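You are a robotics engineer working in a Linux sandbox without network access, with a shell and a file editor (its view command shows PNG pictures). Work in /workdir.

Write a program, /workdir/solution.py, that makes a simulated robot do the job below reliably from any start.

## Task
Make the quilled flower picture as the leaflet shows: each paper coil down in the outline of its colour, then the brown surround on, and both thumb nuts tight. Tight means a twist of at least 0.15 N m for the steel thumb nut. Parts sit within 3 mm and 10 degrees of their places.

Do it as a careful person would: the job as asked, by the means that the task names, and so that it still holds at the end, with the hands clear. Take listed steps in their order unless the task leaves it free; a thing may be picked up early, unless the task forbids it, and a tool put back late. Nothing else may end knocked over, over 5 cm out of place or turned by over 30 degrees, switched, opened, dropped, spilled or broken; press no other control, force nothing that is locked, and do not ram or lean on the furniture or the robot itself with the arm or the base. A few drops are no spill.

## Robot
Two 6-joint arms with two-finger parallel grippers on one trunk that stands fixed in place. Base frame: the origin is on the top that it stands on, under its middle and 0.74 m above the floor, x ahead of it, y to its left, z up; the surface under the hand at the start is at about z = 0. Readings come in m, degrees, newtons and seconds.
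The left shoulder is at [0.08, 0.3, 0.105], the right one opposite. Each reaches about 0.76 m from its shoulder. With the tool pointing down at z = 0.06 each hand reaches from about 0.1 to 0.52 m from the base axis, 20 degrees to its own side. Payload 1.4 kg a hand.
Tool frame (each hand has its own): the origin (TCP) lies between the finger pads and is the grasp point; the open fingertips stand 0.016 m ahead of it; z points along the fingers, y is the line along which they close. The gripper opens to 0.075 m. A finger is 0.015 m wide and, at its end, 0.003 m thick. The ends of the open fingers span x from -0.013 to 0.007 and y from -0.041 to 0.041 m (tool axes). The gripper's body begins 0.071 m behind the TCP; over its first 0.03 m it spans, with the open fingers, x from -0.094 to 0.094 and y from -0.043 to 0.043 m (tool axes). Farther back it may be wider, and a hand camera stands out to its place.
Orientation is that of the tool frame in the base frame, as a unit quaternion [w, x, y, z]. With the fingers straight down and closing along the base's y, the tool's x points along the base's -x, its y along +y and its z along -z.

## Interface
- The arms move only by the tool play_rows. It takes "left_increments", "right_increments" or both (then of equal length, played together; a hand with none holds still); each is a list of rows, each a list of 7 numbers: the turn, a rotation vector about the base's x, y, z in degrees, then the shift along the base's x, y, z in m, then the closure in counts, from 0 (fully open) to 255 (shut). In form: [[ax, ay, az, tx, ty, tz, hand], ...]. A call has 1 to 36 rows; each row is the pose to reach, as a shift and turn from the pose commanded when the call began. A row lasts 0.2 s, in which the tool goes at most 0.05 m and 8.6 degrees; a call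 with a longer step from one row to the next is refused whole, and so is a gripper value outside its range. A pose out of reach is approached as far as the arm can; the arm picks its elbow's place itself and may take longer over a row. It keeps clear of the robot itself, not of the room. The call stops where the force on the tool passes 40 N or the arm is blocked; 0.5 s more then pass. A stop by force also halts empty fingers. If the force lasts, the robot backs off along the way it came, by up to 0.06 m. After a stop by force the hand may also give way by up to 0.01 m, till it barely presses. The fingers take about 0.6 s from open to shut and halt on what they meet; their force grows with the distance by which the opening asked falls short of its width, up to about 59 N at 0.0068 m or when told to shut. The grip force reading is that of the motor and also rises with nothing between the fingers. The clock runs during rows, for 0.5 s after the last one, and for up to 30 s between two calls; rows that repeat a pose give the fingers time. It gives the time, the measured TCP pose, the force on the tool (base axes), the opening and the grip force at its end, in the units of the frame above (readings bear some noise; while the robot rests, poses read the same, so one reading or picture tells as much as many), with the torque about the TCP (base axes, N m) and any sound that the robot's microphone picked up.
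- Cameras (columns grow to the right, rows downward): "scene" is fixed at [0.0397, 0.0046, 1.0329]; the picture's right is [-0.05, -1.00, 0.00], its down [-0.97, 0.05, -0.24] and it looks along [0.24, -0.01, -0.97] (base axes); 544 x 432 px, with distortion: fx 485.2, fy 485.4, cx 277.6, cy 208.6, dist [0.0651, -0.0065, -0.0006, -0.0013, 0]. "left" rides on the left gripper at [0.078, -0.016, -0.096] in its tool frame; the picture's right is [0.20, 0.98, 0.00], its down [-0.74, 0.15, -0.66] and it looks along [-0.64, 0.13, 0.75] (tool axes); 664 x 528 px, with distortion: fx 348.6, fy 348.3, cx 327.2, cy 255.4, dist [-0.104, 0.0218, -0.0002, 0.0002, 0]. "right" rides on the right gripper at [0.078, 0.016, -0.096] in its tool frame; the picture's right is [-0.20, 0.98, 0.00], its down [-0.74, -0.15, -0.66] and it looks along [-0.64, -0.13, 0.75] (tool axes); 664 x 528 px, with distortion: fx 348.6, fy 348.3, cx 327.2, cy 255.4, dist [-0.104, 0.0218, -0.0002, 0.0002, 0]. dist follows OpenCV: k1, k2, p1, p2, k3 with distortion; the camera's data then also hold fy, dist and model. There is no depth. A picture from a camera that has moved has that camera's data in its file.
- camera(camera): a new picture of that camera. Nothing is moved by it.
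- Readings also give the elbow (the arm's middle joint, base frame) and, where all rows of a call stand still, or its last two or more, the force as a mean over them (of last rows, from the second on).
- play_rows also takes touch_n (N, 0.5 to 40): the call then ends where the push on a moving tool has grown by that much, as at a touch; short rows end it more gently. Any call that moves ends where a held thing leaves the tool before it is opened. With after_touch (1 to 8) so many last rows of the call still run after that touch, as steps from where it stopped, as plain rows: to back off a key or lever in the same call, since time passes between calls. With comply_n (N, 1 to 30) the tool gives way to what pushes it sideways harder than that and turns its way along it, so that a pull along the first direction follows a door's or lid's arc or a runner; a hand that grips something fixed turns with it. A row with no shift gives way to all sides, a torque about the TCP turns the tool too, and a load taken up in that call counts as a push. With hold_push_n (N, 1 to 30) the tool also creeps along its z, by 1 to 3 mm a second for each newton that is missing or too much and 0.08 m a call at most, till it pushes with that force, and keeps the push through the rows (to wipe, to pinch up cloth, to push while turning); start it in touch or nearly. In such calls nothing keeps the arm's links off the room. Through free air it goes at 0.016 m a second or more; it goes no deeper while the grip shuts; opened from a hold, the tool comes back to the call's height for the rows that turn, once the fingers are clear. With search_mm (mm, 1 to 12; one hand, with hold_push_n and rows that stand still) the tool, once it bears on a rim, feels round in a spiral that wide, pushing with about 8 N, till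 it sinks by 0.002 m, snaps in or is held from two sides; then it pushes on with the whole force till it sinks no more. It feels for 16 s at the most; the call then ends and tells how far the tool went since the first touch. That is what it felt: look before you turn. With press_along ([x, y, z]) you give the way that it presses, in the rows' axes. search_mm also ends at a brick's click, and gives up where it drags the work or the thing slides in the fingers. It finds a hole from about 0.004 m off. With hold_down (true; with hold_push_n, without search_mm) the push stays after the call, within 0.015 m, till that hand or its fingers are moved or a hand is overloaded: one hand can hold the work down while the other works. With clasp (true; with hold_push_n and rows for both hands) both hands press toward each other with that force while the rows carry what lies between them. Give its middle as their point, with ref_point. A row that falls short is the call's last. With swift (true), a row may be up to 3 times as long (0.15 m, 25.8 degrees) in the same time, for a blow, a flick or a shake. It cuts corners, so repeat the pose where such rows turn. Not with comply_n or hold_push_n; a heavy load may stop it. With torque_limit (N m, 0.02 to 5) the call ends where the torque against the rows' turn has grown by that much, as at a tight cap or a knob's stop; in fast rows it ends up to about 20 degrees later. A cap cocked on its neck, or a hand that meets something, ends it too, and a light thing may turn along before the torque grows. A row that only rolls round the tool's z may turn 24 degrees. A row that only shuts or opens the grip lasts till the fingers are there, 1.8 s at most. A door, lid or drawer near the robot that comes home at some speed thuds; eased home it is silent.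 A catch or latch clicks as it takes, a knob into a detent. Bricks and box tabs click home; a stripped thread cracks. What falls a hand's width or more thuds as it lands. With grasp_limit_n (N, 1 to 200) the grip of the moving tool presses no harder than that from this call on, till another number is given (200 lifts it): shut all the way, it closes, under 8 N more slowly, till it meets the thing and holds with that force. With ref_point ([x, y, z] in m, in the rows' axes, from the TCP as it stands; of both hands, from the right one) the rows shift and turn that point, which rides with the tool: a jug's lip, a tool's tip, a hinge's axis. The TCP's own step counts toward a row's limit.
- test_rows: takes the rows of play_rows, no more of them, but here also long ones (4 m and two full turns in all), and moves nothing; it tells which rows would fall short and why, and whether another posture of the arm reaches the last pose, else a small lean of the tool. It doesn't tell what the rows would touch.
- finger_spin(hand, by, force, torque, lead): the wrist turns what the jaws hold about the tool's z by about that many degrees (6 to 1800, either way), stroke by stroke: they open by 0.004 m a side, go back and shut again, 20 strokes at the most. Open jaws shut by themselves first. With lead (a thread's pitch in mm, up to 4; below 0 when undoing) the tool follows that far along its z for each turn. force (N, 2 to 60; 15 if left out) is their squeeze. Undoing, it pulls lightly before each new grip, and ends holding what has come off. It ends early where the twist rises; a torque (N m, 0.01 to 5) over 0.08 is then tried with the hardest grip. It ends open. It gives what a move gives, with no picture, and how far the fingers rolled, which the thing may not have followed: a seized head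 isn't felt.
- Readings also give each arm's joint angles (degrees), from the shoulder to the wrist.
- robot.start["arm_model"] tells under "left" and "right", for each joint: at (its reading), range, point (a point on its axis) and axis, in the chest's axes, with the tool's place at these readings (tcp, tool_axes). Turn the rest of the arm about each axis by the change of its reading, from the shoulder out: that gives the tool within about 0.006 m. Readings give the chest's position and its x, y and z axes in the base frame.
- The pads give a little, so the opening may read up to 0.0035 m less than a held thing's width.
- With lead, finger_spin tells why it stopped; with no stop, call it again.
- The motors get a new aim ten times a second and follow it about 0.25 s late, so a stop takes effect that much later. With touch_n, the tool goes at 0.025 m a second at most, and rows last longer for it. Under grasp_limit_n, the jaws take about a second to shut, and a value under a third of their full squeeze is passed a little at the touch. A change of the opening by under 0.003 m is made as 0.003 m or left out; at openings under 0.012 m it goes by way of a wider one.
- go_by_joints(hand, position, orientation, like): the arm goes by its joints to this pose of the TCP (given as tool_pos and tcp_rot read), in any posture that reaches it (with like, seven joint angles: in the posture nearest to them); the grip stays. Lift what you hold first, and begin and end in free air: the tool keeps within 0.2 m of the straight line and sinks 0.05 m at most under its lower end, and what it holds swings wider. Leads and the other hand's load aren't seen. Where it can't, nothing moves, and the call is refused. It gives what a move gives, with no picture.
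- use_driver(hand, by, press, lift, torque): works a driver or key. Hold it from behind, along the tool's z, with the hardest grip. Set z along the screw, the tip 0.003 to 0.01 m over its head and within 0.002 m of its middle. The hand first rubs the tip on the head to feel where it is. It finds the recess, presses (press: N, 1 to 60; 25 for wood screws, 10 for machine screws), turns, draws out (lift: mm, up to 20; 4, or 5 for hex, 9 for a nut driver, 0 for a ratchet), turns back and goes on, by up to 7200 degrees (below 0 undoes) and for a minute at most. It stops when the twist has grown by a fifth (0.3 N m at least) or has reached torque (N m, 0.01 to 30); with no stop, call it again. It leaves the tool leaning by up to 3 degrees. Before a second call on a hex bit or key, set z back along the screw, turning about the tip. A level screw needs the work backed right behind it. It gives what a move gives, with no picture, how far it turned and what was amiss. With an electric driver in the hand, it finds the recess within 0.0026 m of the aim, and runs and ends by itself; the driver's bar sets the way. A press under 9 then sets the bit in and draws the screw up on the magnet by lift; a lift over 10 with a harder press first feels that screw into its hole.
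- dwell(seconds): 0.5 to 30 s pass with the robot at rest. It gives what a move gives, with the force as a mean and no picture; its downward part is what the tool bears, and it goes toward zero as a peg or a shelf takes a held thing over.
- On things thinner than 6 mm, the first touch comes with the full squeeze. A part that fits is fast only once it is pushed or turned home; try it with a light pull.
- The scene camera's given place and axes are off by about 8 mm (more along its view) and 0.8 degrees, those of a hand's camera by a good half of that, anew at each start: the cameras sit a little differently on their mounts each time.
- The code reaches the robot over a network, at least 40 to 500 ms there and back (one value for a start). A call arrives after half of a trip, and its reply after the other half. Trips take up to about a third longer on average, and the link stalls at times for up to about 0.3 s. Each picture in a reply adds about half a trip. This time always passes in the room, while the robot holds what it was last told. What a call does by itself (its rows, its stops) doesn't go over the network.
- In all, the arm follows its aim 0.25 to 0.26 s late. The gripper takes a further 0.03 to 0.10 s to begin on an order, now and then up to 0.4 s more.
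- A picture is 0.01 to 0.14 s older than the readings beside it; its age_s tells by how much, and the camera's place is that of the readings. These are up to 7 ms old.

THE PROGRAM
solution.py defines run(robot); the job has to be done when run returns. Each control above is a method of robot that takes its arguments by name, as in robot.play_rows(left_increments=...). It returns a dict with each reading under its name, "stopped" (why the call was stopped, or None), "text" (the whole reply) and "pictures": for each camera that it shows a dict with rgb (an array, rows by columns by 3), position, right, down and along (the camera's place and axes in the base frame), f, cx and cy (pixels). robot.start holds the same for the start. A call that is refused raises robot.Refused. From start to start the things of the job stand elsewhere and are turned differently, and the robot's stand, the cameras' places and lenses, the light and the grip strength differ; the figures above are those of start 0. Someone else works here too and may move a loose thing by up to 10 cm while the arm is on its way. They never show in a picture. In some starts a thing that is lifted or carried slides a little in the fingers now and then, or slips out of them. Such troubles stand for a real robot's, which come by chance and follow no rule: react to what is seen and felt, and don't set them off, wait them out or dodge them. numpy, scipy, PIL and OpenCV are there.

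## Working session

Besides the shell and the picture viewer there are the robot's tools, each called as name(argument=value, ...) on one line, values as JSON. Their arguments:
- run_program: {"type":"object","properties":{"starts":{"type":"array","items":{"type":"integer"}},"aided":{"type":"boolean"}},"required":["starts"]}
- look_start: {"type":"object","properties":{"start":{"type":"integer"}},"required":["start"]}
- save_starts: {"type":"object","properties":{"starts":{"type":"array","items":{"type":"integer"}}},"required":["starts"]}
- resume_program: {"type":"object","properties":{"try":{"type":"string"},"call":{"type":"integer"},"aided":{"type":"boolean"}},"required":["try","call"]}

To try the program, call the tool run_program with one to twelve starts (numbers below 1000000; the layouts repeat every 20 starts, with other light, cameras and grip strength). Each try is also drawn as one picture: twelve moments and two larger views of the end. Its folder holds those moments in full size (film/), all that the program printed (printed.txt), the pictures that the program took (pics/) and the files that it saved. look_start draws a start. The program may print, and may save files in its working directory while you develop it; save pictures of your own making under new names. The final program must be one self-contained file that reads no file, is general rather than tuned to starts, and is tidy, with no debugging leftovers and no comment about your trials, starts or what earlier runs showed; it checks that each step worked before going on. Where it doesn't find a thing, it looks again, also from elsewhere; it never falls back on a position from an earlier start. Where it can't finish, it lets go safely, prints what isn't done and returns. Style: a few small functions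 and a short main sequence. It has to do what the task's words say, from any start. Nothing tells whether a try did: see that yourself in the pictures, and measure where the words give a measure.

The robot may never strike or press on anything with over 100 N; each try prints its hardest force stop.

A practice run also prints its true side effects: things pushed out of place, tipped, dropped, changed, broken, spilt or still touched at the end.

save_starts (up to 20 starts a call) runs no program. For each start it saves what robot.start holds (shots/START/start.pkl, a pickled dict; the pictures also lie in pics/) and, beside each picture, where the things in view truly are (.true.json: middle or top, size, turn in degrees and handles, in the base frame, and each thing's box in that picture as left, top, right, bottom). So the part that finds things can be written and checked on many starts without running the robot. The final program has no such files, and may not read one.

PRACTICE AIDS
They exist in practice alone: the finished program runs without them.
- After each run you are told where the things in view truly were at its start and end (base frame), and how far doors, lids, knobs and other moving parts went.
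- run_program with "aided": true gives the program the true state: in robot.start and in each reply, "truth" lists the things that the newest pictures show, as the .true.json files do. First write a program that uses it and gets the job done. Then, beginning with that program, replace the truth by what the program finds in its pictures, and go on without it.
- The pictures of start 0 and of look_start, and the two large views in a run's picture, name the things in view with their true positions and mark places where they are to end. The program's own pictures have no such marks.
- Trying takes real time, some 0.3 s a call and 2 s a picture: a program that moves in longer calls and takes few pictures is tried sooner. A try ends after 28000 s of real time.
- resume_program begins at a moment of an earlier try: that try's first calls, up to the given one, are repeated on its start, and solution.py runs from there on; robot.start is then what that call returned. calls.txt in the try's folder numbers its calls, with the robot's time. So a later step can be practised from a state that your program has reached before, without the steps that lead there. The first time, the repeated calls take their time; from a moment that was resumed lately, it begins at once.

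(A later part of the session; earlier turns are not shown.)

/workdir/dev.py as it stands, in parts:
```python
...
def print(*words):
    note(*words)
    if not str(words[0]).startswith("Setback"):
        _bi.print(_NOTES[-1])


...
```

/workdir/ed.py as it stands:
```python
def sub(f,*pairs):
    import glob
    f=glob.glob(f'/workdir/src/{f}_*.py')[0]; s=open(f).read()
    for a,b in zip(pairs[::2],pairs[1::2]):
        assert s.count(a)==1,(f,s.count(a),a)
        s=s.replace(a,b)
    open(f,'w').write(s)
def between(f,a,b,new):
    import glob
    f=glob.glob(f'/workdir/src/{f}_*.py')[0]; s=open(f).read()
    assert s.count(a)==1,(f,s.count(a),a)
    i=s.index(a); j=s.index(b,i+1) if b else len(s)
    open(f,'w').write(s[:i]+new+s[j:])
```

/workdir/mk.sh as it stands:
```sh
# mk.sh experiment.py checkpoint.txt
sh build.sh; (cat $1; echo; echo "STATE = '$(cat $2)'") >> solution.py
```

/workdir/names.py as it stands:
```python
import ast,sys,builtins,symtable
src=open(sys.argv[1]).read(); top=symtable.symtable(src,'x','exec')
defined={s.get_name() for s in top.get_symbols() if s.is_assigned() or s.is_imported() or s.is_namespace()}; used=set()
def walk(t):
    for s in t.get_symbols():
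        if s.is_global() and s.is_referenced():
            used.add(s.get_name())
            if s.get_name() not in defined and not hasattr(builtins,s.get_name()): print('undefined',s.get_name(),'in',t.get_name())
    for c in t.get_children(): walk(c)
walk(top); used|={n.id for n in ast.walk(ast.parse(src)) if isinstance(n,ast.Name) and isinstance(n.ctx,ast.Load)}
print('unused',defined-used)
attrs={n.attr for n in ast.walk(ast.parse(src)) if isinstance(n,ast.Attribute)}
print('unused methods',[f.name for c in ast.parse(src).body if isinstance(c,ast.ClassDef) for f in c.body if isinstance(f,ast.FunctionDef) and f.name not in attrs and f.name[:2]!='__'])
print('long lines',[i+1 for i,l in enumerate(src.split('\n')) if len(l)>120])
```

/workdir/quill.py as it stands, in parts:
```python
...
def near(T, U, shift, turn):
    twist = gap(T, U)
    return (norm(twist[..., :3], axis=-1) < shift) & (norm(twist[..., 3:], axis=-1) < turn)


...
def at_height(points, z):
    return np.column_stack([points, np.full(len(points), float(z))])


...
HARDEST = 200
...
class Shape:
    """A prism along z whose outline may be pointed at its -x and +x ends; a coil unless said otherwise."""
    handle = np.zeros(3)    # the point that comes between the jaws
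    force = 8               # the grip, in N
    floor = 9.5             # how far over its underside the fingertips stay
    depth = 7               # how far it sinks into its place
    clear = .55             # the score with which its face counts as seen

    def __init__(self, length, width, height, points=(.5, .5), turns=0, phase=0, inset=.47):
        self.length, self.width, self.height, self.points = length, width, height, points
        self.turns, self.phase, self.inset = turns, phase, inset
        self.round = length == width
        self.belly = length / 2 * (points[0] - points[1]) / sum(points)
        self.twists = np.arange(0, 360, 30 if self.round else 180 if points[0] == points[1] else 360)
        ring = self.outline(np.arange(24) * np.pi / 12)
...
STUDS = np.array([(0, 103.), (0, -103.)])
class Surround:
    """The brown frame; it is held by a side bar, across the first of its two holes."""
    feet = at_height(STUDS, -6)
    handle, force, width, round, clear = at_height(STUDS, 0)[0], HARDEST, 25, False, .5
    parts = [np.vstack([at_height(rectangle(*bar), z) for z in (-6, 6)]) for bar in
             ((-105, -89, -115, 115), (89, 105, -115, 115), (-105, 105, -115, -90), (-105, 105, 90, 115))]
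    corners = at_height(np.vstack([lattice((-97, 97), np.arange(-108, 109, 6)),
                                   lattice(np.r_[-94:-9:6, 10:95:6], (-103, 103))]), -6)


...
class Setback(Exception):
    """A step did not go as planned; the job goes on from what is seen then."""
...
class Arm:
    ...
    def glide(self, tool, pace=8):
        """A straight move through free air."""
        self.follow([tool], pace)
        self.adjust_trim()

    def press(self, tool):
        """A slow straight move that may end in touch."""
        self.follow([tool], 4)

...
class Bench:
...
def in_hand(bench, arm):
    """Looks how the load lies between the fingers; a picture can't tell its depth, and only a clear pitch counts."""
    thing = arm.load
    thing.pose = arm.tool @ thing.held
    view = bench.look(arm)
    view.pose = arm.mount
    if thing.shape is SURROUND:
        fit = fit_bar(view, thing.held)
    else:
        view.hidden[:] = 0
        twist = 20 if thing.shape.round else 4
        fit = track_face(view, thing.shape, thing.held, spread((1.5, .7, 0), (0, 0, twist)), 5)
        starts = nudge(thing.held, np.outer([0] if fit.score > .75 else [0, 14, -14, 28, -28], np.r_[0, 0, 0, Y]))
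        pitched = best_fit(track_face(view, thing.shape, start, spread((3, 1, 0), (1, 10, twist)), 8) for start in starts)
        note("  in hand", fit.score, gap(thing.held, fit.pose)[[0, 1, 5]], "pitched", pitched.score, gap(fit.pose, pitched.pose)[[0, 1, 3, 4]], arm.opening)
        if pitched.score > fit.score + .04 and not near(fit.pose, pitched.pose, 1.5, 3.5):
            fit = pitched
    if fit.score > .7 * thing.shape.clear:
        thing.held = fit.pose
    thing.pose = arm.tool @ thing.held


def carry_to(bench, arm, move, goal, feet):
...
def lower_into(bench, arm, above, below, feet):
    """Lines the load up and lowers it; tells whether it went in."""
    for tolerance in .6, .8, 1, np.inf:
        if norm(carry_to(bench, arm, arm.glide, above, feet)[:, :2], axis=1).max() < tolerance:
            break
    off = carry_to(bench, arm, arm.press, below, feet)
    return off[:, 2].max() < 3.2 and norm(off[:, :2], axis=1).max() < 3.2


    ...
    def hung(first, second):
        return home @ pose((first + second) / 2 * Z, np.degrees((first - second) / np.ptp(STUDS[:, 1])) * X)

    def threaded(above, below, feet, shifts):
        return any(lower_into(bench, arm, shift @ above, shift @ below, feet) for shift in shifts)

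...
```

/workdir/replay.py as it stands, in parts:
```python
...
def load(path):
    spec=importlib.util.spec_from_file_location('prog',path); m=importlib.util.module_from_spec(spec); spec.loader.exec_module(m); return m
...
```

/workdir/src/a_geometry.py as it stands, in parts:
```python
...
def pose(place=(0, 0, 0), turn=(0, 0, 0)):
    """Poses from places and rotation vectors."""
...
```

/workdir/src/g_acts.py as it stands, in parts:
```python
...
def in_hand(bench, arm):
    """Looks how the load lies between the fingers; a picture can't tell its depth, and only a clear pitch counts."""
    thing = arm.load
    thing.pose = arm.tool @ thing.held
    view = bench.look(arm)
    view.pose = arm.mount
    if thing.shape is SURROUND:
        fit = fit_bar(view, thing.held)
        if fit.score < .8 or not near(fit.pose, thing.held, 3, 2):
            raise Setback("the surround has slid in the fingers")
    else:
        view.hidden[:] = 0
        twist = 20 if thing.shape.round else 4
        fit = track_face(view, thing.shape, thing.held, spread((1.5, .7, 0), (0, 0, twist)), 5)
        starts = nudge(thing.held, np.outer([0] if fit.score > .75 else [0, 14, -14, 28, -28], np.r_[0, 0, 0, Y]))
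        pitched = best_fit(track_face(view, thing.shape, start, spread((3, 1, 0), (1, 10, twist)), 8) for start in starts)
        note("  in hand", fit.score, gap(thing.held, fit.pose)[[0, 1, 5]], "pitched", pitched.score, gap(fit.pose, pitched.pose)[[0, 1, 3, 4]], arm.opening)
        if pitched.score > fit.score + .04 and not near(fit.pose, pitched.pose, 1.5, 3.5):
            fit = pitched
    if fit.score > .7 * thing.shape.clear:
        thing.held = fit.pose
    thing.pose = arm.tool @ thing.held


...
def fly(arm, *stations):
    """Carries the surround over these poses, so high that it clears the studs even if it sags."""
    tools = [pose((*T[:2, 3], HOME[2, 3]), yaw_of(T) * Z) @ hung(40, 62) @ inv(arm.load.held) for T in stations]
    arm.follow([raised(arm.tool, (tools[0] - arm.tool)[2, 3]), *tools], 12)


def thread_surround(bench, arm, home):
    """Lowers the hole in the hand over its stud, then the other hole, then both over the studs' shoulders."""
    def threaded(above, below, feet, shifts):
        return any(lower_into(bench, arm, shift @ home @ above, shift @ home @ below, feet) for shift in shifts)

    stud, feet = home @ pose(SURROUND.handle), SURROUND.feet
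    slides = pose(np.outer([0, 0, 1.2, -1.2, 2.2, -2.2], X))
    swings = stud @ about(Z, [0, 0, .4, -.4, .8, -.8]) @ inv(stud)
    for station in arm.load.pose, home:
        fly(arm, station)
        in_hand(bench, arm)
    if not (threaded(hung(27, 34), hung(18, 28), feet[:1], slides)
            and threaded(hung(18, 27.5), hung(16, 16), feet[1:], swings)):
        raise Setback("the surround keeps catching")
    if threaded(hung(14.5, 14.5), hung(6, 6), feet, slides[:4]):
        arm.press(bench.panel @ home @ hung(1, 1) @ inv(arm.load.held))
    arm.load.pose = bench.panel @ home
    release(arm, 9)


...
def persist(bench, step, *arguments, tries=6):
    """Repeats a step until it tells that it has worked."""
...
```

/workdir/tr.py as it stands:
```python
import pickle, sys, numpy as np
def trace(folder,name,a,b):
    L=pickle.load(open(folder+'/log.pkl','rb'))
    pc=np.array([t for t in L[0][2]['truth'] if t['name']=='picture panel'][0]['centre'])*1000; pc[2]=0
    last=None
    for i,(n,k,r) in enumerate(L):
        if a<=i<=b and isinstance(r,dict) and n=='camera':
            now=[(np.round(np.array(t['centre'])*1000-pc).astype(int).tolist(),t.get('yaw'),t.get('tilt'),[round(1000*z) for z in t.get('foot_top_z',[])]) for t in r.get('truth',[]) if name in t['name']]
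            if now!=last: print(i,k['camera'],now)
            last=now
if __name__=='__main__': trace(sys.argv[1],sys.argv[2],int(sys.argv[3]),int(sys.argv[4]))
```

```bash
cd /workdir && python - <<'E'
from ed import *
sub('g','''        if fit.score < .8 or not near(fit.pose, thing.held, 3, 2):
            raise Setback("the surround has slid in the fingers")
''','',
'''    """Looks how the load lies between the fingers; a picture can't tell its depth, and only a clear pitch counts."""
    thing = arm.load
''','''    """Looks how the load lies between the fingers and tells whether that is as before.

    A picture can't tell its depth, and only a clear pitch counts."""
    thing, was = arm.load, arm.load.held
''',
'''        thing.held = fit.pose
    thing.pose = arm.tool @ thing.held
''','''        thing.held = fit.pose
    thing.pose = arm.tool @ thing.held
    return fit.score > .8 and near(thing.held, was, 3, 2)
''',
'''        fly(arm, station)
        in_hand(bench, arm)
    if not (threaded(hung(27, 34), hung(18, 28), feet[:1], slides)
            and threaded(hung(18, 27.5), hung(16, 16), feet[1:], swings)):
        raise Setback("the surround keeps catching")
    if threaded(hung(14.5, 14.5), hung(6, 6), feet, slides[:4]):
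        arm.press(bench.panel @ home @ hung(1, 1) @ inv(arm.load.held))
''','''        fly(arm, station)
        if not in_hand(bench, arm):
            raise Setback("the surround has slid in the fingers")
    arm.glide(home @ hung(31, 38) @ inv(arm.load.held))
    if not (threaded(hung(27, 34), hung(17, 28), feet[:1], slides)
            and threaded(hung(17, 27.5), hung(15, 15), feet[1:], swings)):
        raise Setback("the surround keeps catching")
    if threaded(hung(14.5, 14.5), hung(3, 3), feet, slides[:4]):
        arm.press(bench.panel @ home @ hung(-1, -1) @ inv(arm.load.held))
''',
'''    return off[:, 2].max() < 3.2 and norm(off[:, :2], axis=1).max() < 3.2
''','''    return max(*off[:, 2], *norm(off[:, :2], axis=1)) < arm.load.shape.slack
''')
sub('a','''    clear = .55             # the score''','''    slack = 3.2             # how far it may stay off its aim without having caught on something
    clear = .55             # the score''',
'handle, force, width, round, clear = at_height(STUDS, 0)[0], HARDEST, 25, False, .5','handle, force, width, round, slack, clear = at_height(STUDS, 0)[0], HARDEST, 25, False, 5.5, .5')
E
sh build.sh; python names.py quill.py; ls runs/017_start8/ckpt* runs/017_start12/ckpt*; cat build.sh
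```

```text
undefined note in fit_surround
undefined note in fit_bar
undefined note in scene
undefined note in inspect
undefined note in approach
undefined note in pick
undefined note in in_hand
undefined note in carry_to
undefined note in seat
undefined note in bring
undefined note in take_surround
undefined note in tighten
unused set()
unused methods []
long lines [174, 609, 822, 900, 1160, 1171, 1215, 1224, 1482, 1483, 1538, 1676]
runs/017_start12/ckpt_120.txt
runs/017_start12/ckpt_150.txt
runs/017_start12/ckpt_175.txt
runs/017_start12/ckpt_198.txt
runs/017_start12/ckpt_21.txt
runs/017_start12/ckpt_222.txt
runs/017_start12/ckpt_250.txt
runs/017_start12/ckpt_276.txt
runs/017_start12/ckpt_319.txt
runs/017_start12/ckpt_393.txt
runs/017_start12/ckpt_413.txt
runs/017_start12/ckpt_43.txt
runs/017_start12/ckpt_511.txt
runs/017_start12/ckpt_538.txt
runs/017_start12/ckpt_64.txt
runs/017_start12/ckpt_66.txt
runs/017_start12/ckpt_73.txt
runs/017_start8/ckpt_108.txt
runs/017_start8/ckpt_132.txt
runs/017_start8/ckpt_172.txt
runs/017_start8/ckpt_20.txt
runs/017_start8/ckpt_211.txt
runs/017_start8/ckpt_235.txt
runs/017_start8/ckpt_270.txt
runs/017_start8/ckpt_298.txt
runs/017_start8/ckpt_325.txt
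runs/017_start8/ckpt_439.txt
runs/017_start8/ckpt_46.txt
runs/017_start8/ckpt_515.txt
runs/017_start8/ckpt_579.txt
runs/017_start8/ckpt_582.txt
runs/017_start8/ckpt_585.txt
runs/017_start8/ckpt_588.txt
runs/017_start8/ckpt_591.txt
runs/017_start8/ckpt_594.txt
cat src/?_*.py > quill.py
cat quill.py dev.py > solution.py
```

```bash
cd /workdir && cat > exp1.py <<'E'
def resume(bench):
    print("surround", persist(bench, lay_surround))
    persist(bench, withdraw)
E
sh mk.sh exp1.py runs/017_start8/ckpt_439.txt
```

```text
(no output)
```

resume_program(try="017_start8", call=439, aided=true)

```text
start 8: the program ran to its end; ended at 882 s after 78 calls; force stops 0; side effects: none; picture: runs/018_start8/film.png
truly, at the start (base frame, m): centre coil middle [0.241, -0.107, 0.025], turned -161.0 degrees; petal coil middle [0.178, -0.161, 0.009], turned -160.0 degrees; petal coil middle [0.393, -0.349, 0.009], turned -10.0 degrees; petal coil middle [0.347, -0.117, 0.025], turned -119.0 degrees; petal coil middle [0.447, -0.18, 0.025], turned 163.0 degrees; petal coil middle [0.368, -0.26, 0.025], turned -128.0 degrees; leaf coil middle [0.519, -0.119, 0.025], turned -79.0 degrees; bud coil middle [0.203, -0.312, 0.009], turned 90.0 degrees; leaf coil middle [0.501, -0.238, 0.025], turned -68.0 degrees; bud coil middle [0.423, -0.09, 0.025], turned 116.0 degrees; picture surround middle [0.335, 0.35, 0.03], turned -90.0 degrees; steel thumb nut middle [0.483, 0.059, 0.023], turned -70.0 degrees; steel thumb nut middle [0.482, -0.036, 0.023], turned 147.0 degrees; quilling board middle [0.38, 0.085, 0.013], turned -90.0 degrees; picture panel middle [0.335, 0.085, 0.034], turned -90.0 degrees; quilling leaflet middle [0.671, 0.09, 0.133],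 turned -89.0 degrees
truly, at the end (base frame, m): centre coil middle [0.355, 0.085, 0.037], turned -58.0 degrees; petal coil middle [0.396, 0.085, 0.037], turned 1.0 degrees; petal coil middle [0.368, 0.046, 0.037], turned -72.0 degrees; petal coil middle [0.321, 0.061, 0.037], turned -144.0 degrees; petal coil middle [0.322, 0.109, 0.037], turned 144.0 degrees; petal coil middle [0.368, 0.124, 0.037], turned 71.0 degrees; leaf coil middle [0.274, 0.054, 0.037], turned -71.0 degrees; bud coil middle [0.311, 0.151, 0.037], turned 126.0 degrees; leaf coil middle [0.274, 0.116, 0.037], turned 70.0 degrees; bud coil middle [0.311, 0.019, 0.037], turned 105.0 degrees; picture surround middle [0.335, 0.084, 0.034], turned -90.0 degrees; steel thumb nut middle [0.483, 0.059, 0.023], turned -70.0 degrees; steel thumb nut middle [0.482, -0.036, 0.023], turned 147.0 degrees
[16] Setback: the surround has slid in the fingers
[76] surround True
[78] cpu 6 robot time 881.9
```

```bash
cd /workdir; cut -c1-120 runs/018_start8/notes.txt; python tr.py runs/018_start8 surround 0 80 | cut -c1-100
```

```text
[3] surround 0.59 0.56 [  0.1 265.8  30.    0.    0.   -0.2]
[3] left [ -0.  103.   12.7   0.    0.    0. ]
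[5]   bar 0.99 0.53 [-1.3  0.2] [0.0, 0.0, 0.23]
[9]   gripped [-0.2 -0.   0.1] [-0.3  0.1  0.1]
[11]   bar 0.28 0.32 [0. 0.] [0.0, 0.0, 1.02]
[16] Setback: the surround has slid in the fingers
[17]   flower [2.1 0. ]
[19] surround 0.51 0.56 [ -1.3 265.5  30.    0.    0.   -0.3]
[19] left [ -0.  103.   12.7   0.    0.    0. ]
[21]   bar 0.99 0.53 [-0.9  0.3] [0.0, 0.0, 0.21]
[25]   gripped [-0.5  0.1 -0.2] [-0.2  0.   0. ]
[27]   bar 0.97 0.47 [1.1 0.2] [-0.0, 0.0, -0.3]
[30]   bar 0.95 0.68 [0. 0.] [0.0, 0.0, 0.06]
[33]   bar 0.97 0.68 [-0. -0.] [0.0, 0.0, 0.02]
[33]    off 64.5 [ 0.1  1.5 -0. ] [ 0.1  1.5 -0. ] [-1.7, 0.2, -0.2]
[35]   bar 0.97 0.68 [-0. -0.] [-0.0, 0.0, -0.0]
[35]    off 64.5 [ 0.9  0.1 -0.4] [ 0.9  0.1 -0.4] [2.8, -1.2, -0.8]
[37]   bar 0.97 0.67 [ 0. -0.] [-0.0, -0.0, -0.01]
[37]    off 64.5 [-0.2  0.5 -0.2] [-0.2  0.5 -0.2] [2.2, -1.1, -0.8]
[39]   bar 0.95 0.65 [0. 0.] [0.0, 0.0, 0.03]
[39]    off 56.5 [-0.   0.  -0.1] [-0.   0.  -0.1] [1.3, -0.9, 0.4]
[41]   bar 0.94 0.65 [ 0. -0.] [0.0, 0.0, 0.01]
[41]    off 56.25 [-0.6  1.1 -1.6] [-0.6  1.1 -1.6] [1.4, -0.1, -0.8]
[43]   bar 0.93 0.68 [-0.  0.] [-0.0, 0.0, -0.01]
[43]    off 56.25 [-0.6  1.2 -1.6] [-0.6  1.2 -1.6] [-0.1, -1.0, -0.8]
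[45]   bar 0.94 0.65 [-0.  0.] [0.0, -0.0, 0.01]
[45]    off 56.25 [-0.3  1.1 -1.7] [-0.3  1.1 -1.7] [-0.6, 0.3, -0.7]
[47]   bar 0.95 0.68 [ 0. -0.] [0.0, 0.0, 0.01]
[47]    off 56.25 [ 0.3  0.9 -1.2] [ 0.3  0.9 -1.2] [-1.1, 0.9, -1.3]
[49]   bar 0.94 0.68 [0.1 0.1] [-0.0, -0.0, -0.03]
[49]    off 49.0 [ 0.4 -0.5  0.9] [ 0.4 -0.5  0.9] [2.0, -1.0, -0.1]
[51]   bar 0.94 0.65 [-0.  -0.1] [0.0, 0.0, 0.03]
[51]    off 48.5 [-0.8 -0.5  0.6] [ 0.3 -0.5  1.4] [1.5, -0.8, -0.6]
[53]   bar 0.94 0.68 [0.  0.1] [-0.0, 0.0, -0.01]
[53]    off 48.5 [-0.8 -0.5  0.1] [ 0.3 -0.5  0.9] [-0.8, -0.6, -0.5]
[55]   bar 0.93 0.68 [0. 0.] [-0.0, 0.0, -0.01]
[55]    off 48.5 [-0.7 -0.5 -0.2] [ 0.3 -0.5  0.6] [-1.3, 0.3, -1.5]
[57]   bar 0.51 0.61 [0. 0.] [0.0, 0.0, 0.03]
[57]    off 37.0 [-0.1 -0.5  8.5] [-0.4 -0.5  9.7] [2.8, -0.8, 19.5]
[59]   bar 0.91 0.68 [ 0. -0.] [0.0, 0.0, 0.02]
[59]    off 48.5 [ 0.3 -0.4 -0.4] [ 0.1 -0.4 -0.6] [0.0, -0.1, 0.7]
[61]   bar 0.49 0.59 [0. 0.] [0.0, 0.0, 0.02]
[61]    off 37.0 [-0.1 -0.5  8.5] [-0.2 -0.5  9.2] [3.0, -0.7, 21.5]
[63]   bar 0.78 0.47 [0.1 0.2] [-0.0, -0.0, -0.11]
[63]    off 48.5 [-0.9 -0.3 -2.1] [-0.9 -0.3 -1.8] [-3.7, 2.2, -1.4]
[65]   bar 0.87 0.66 [-0.1 -0.2] [0.0, 0.0, 0.13]
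[65]    off 48.5 [-0.6 -0.5 -0.8] [-1.1 -0.5 -0.8] [-2.8, 0.7, -1.3]
[67]   bar 0.93 0.68 [-0.1 -0.1] [0.0, 0.0, 0.03]
[67]    off 48.5 [-0.5 -0.5  0.1] [-1.  -0.5  0. ] [-2.4, 0.6, -1.3]
[69]   bar 0.95 0.68 [-0.1 -0. ] [0.0, 0.0, 0.05]
[69]    off 48.5 [-0.5 -0.3  0.7] [-1.4 -0.3  0.6] [-0.7, 0.3, -0.2]
[71]   bar 0.15 0.68 [0. 0.] [-0.0, -0.0, -0.14]
[71]    off 37.0 [-0.6 -0.2  0.5] [-0.9 -0.2  0.8] [-0.3, -1.0, 0.7]
[76] surround 0.61 0.72 [ 0.3 -0.6 34.   0.   0.  -0.2]
[76] surround True
[78] cpu 6 robot time 881.9
1 scene [([0, 265, 30], -90.0, 0, [24, 36])]
11 left [([2, 266, 74], -90.0, 4, [57, 90])]
17 scene [([-1, 265, 30], -90.0, 0, [24, 36])]
27 left [([1, 268, 82], -90.0, 5, [65, 99])]
30 left [([-2, 2, 84], -91.0, 6, [66, 101])]
33 left [([1, 1, 64], -90.0, 1, [55, 73])]
35 left [([1, 0, 64], -90.0, 2, [55, 74])]
37 left [([0, 0, 64], -90.0, 2, [55, 74])]
39 left [([0, 0, 56], -90.0, 3, [45, 67])]
41 left [([0, 1, 56], -90.0, 3, [44, 67])]
43 left [([0, 1, 55], -90.0, 3, [44, 67])]
45 left [([0, 1, 55], -90.0, 3, [44, 66])]
47 left [([1, 1, 56], -90.0, 3, [44, 67])]
49 left [([0, -1, 50], -90.0, 0, [43, 56])]
53 left [([0, -1, 49], -90.0, 0, [43, 56])]
55 left [([0, -1, 49], -90.0, 0, [43, 55])]
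57 left [([0, -1, 46], -90.0, 0, [40, 53])]
59 left [([1, -1, 48], -90.0, 0, [41, 55])]
61 left [([0, -1, 46], -90.0, 0, [40, 52])]
63 left [([0, -1, 47], -90.0, 0, [40, 53])]
65 left [([1, -1, 48], -90.0, 0, [41, 55])]
67 left [([1, -1, 49], -90.0, 1, [41, 56])]
69 left [([1, -1, 49], -90.0, 1, [42, 57])]
71 left [([0, 0, 38], -90.0, 0, [32, 44])]
76 left [([0, -1, 34], -90.0, 0, [28, 40])]
```

```bash
cd /workdir && python - <<'E'
from ed import *
sub('g','''    slides = pose(np.outer([0, 0, 1.2, -1.2, 2.2, -2.2], X))
''','''    slides = pose(at_height([(0, 0), (0, 0), (1.2, 0), (-1.2, 0), (0, 1), (0, -1), (2.2, 0), (-2.2, 0)], 0))
''','feet, slides[:4]):','feet, slides[:6]):')
E
sh build.sh; python -c "import solution"
```

```text
(no output)
```

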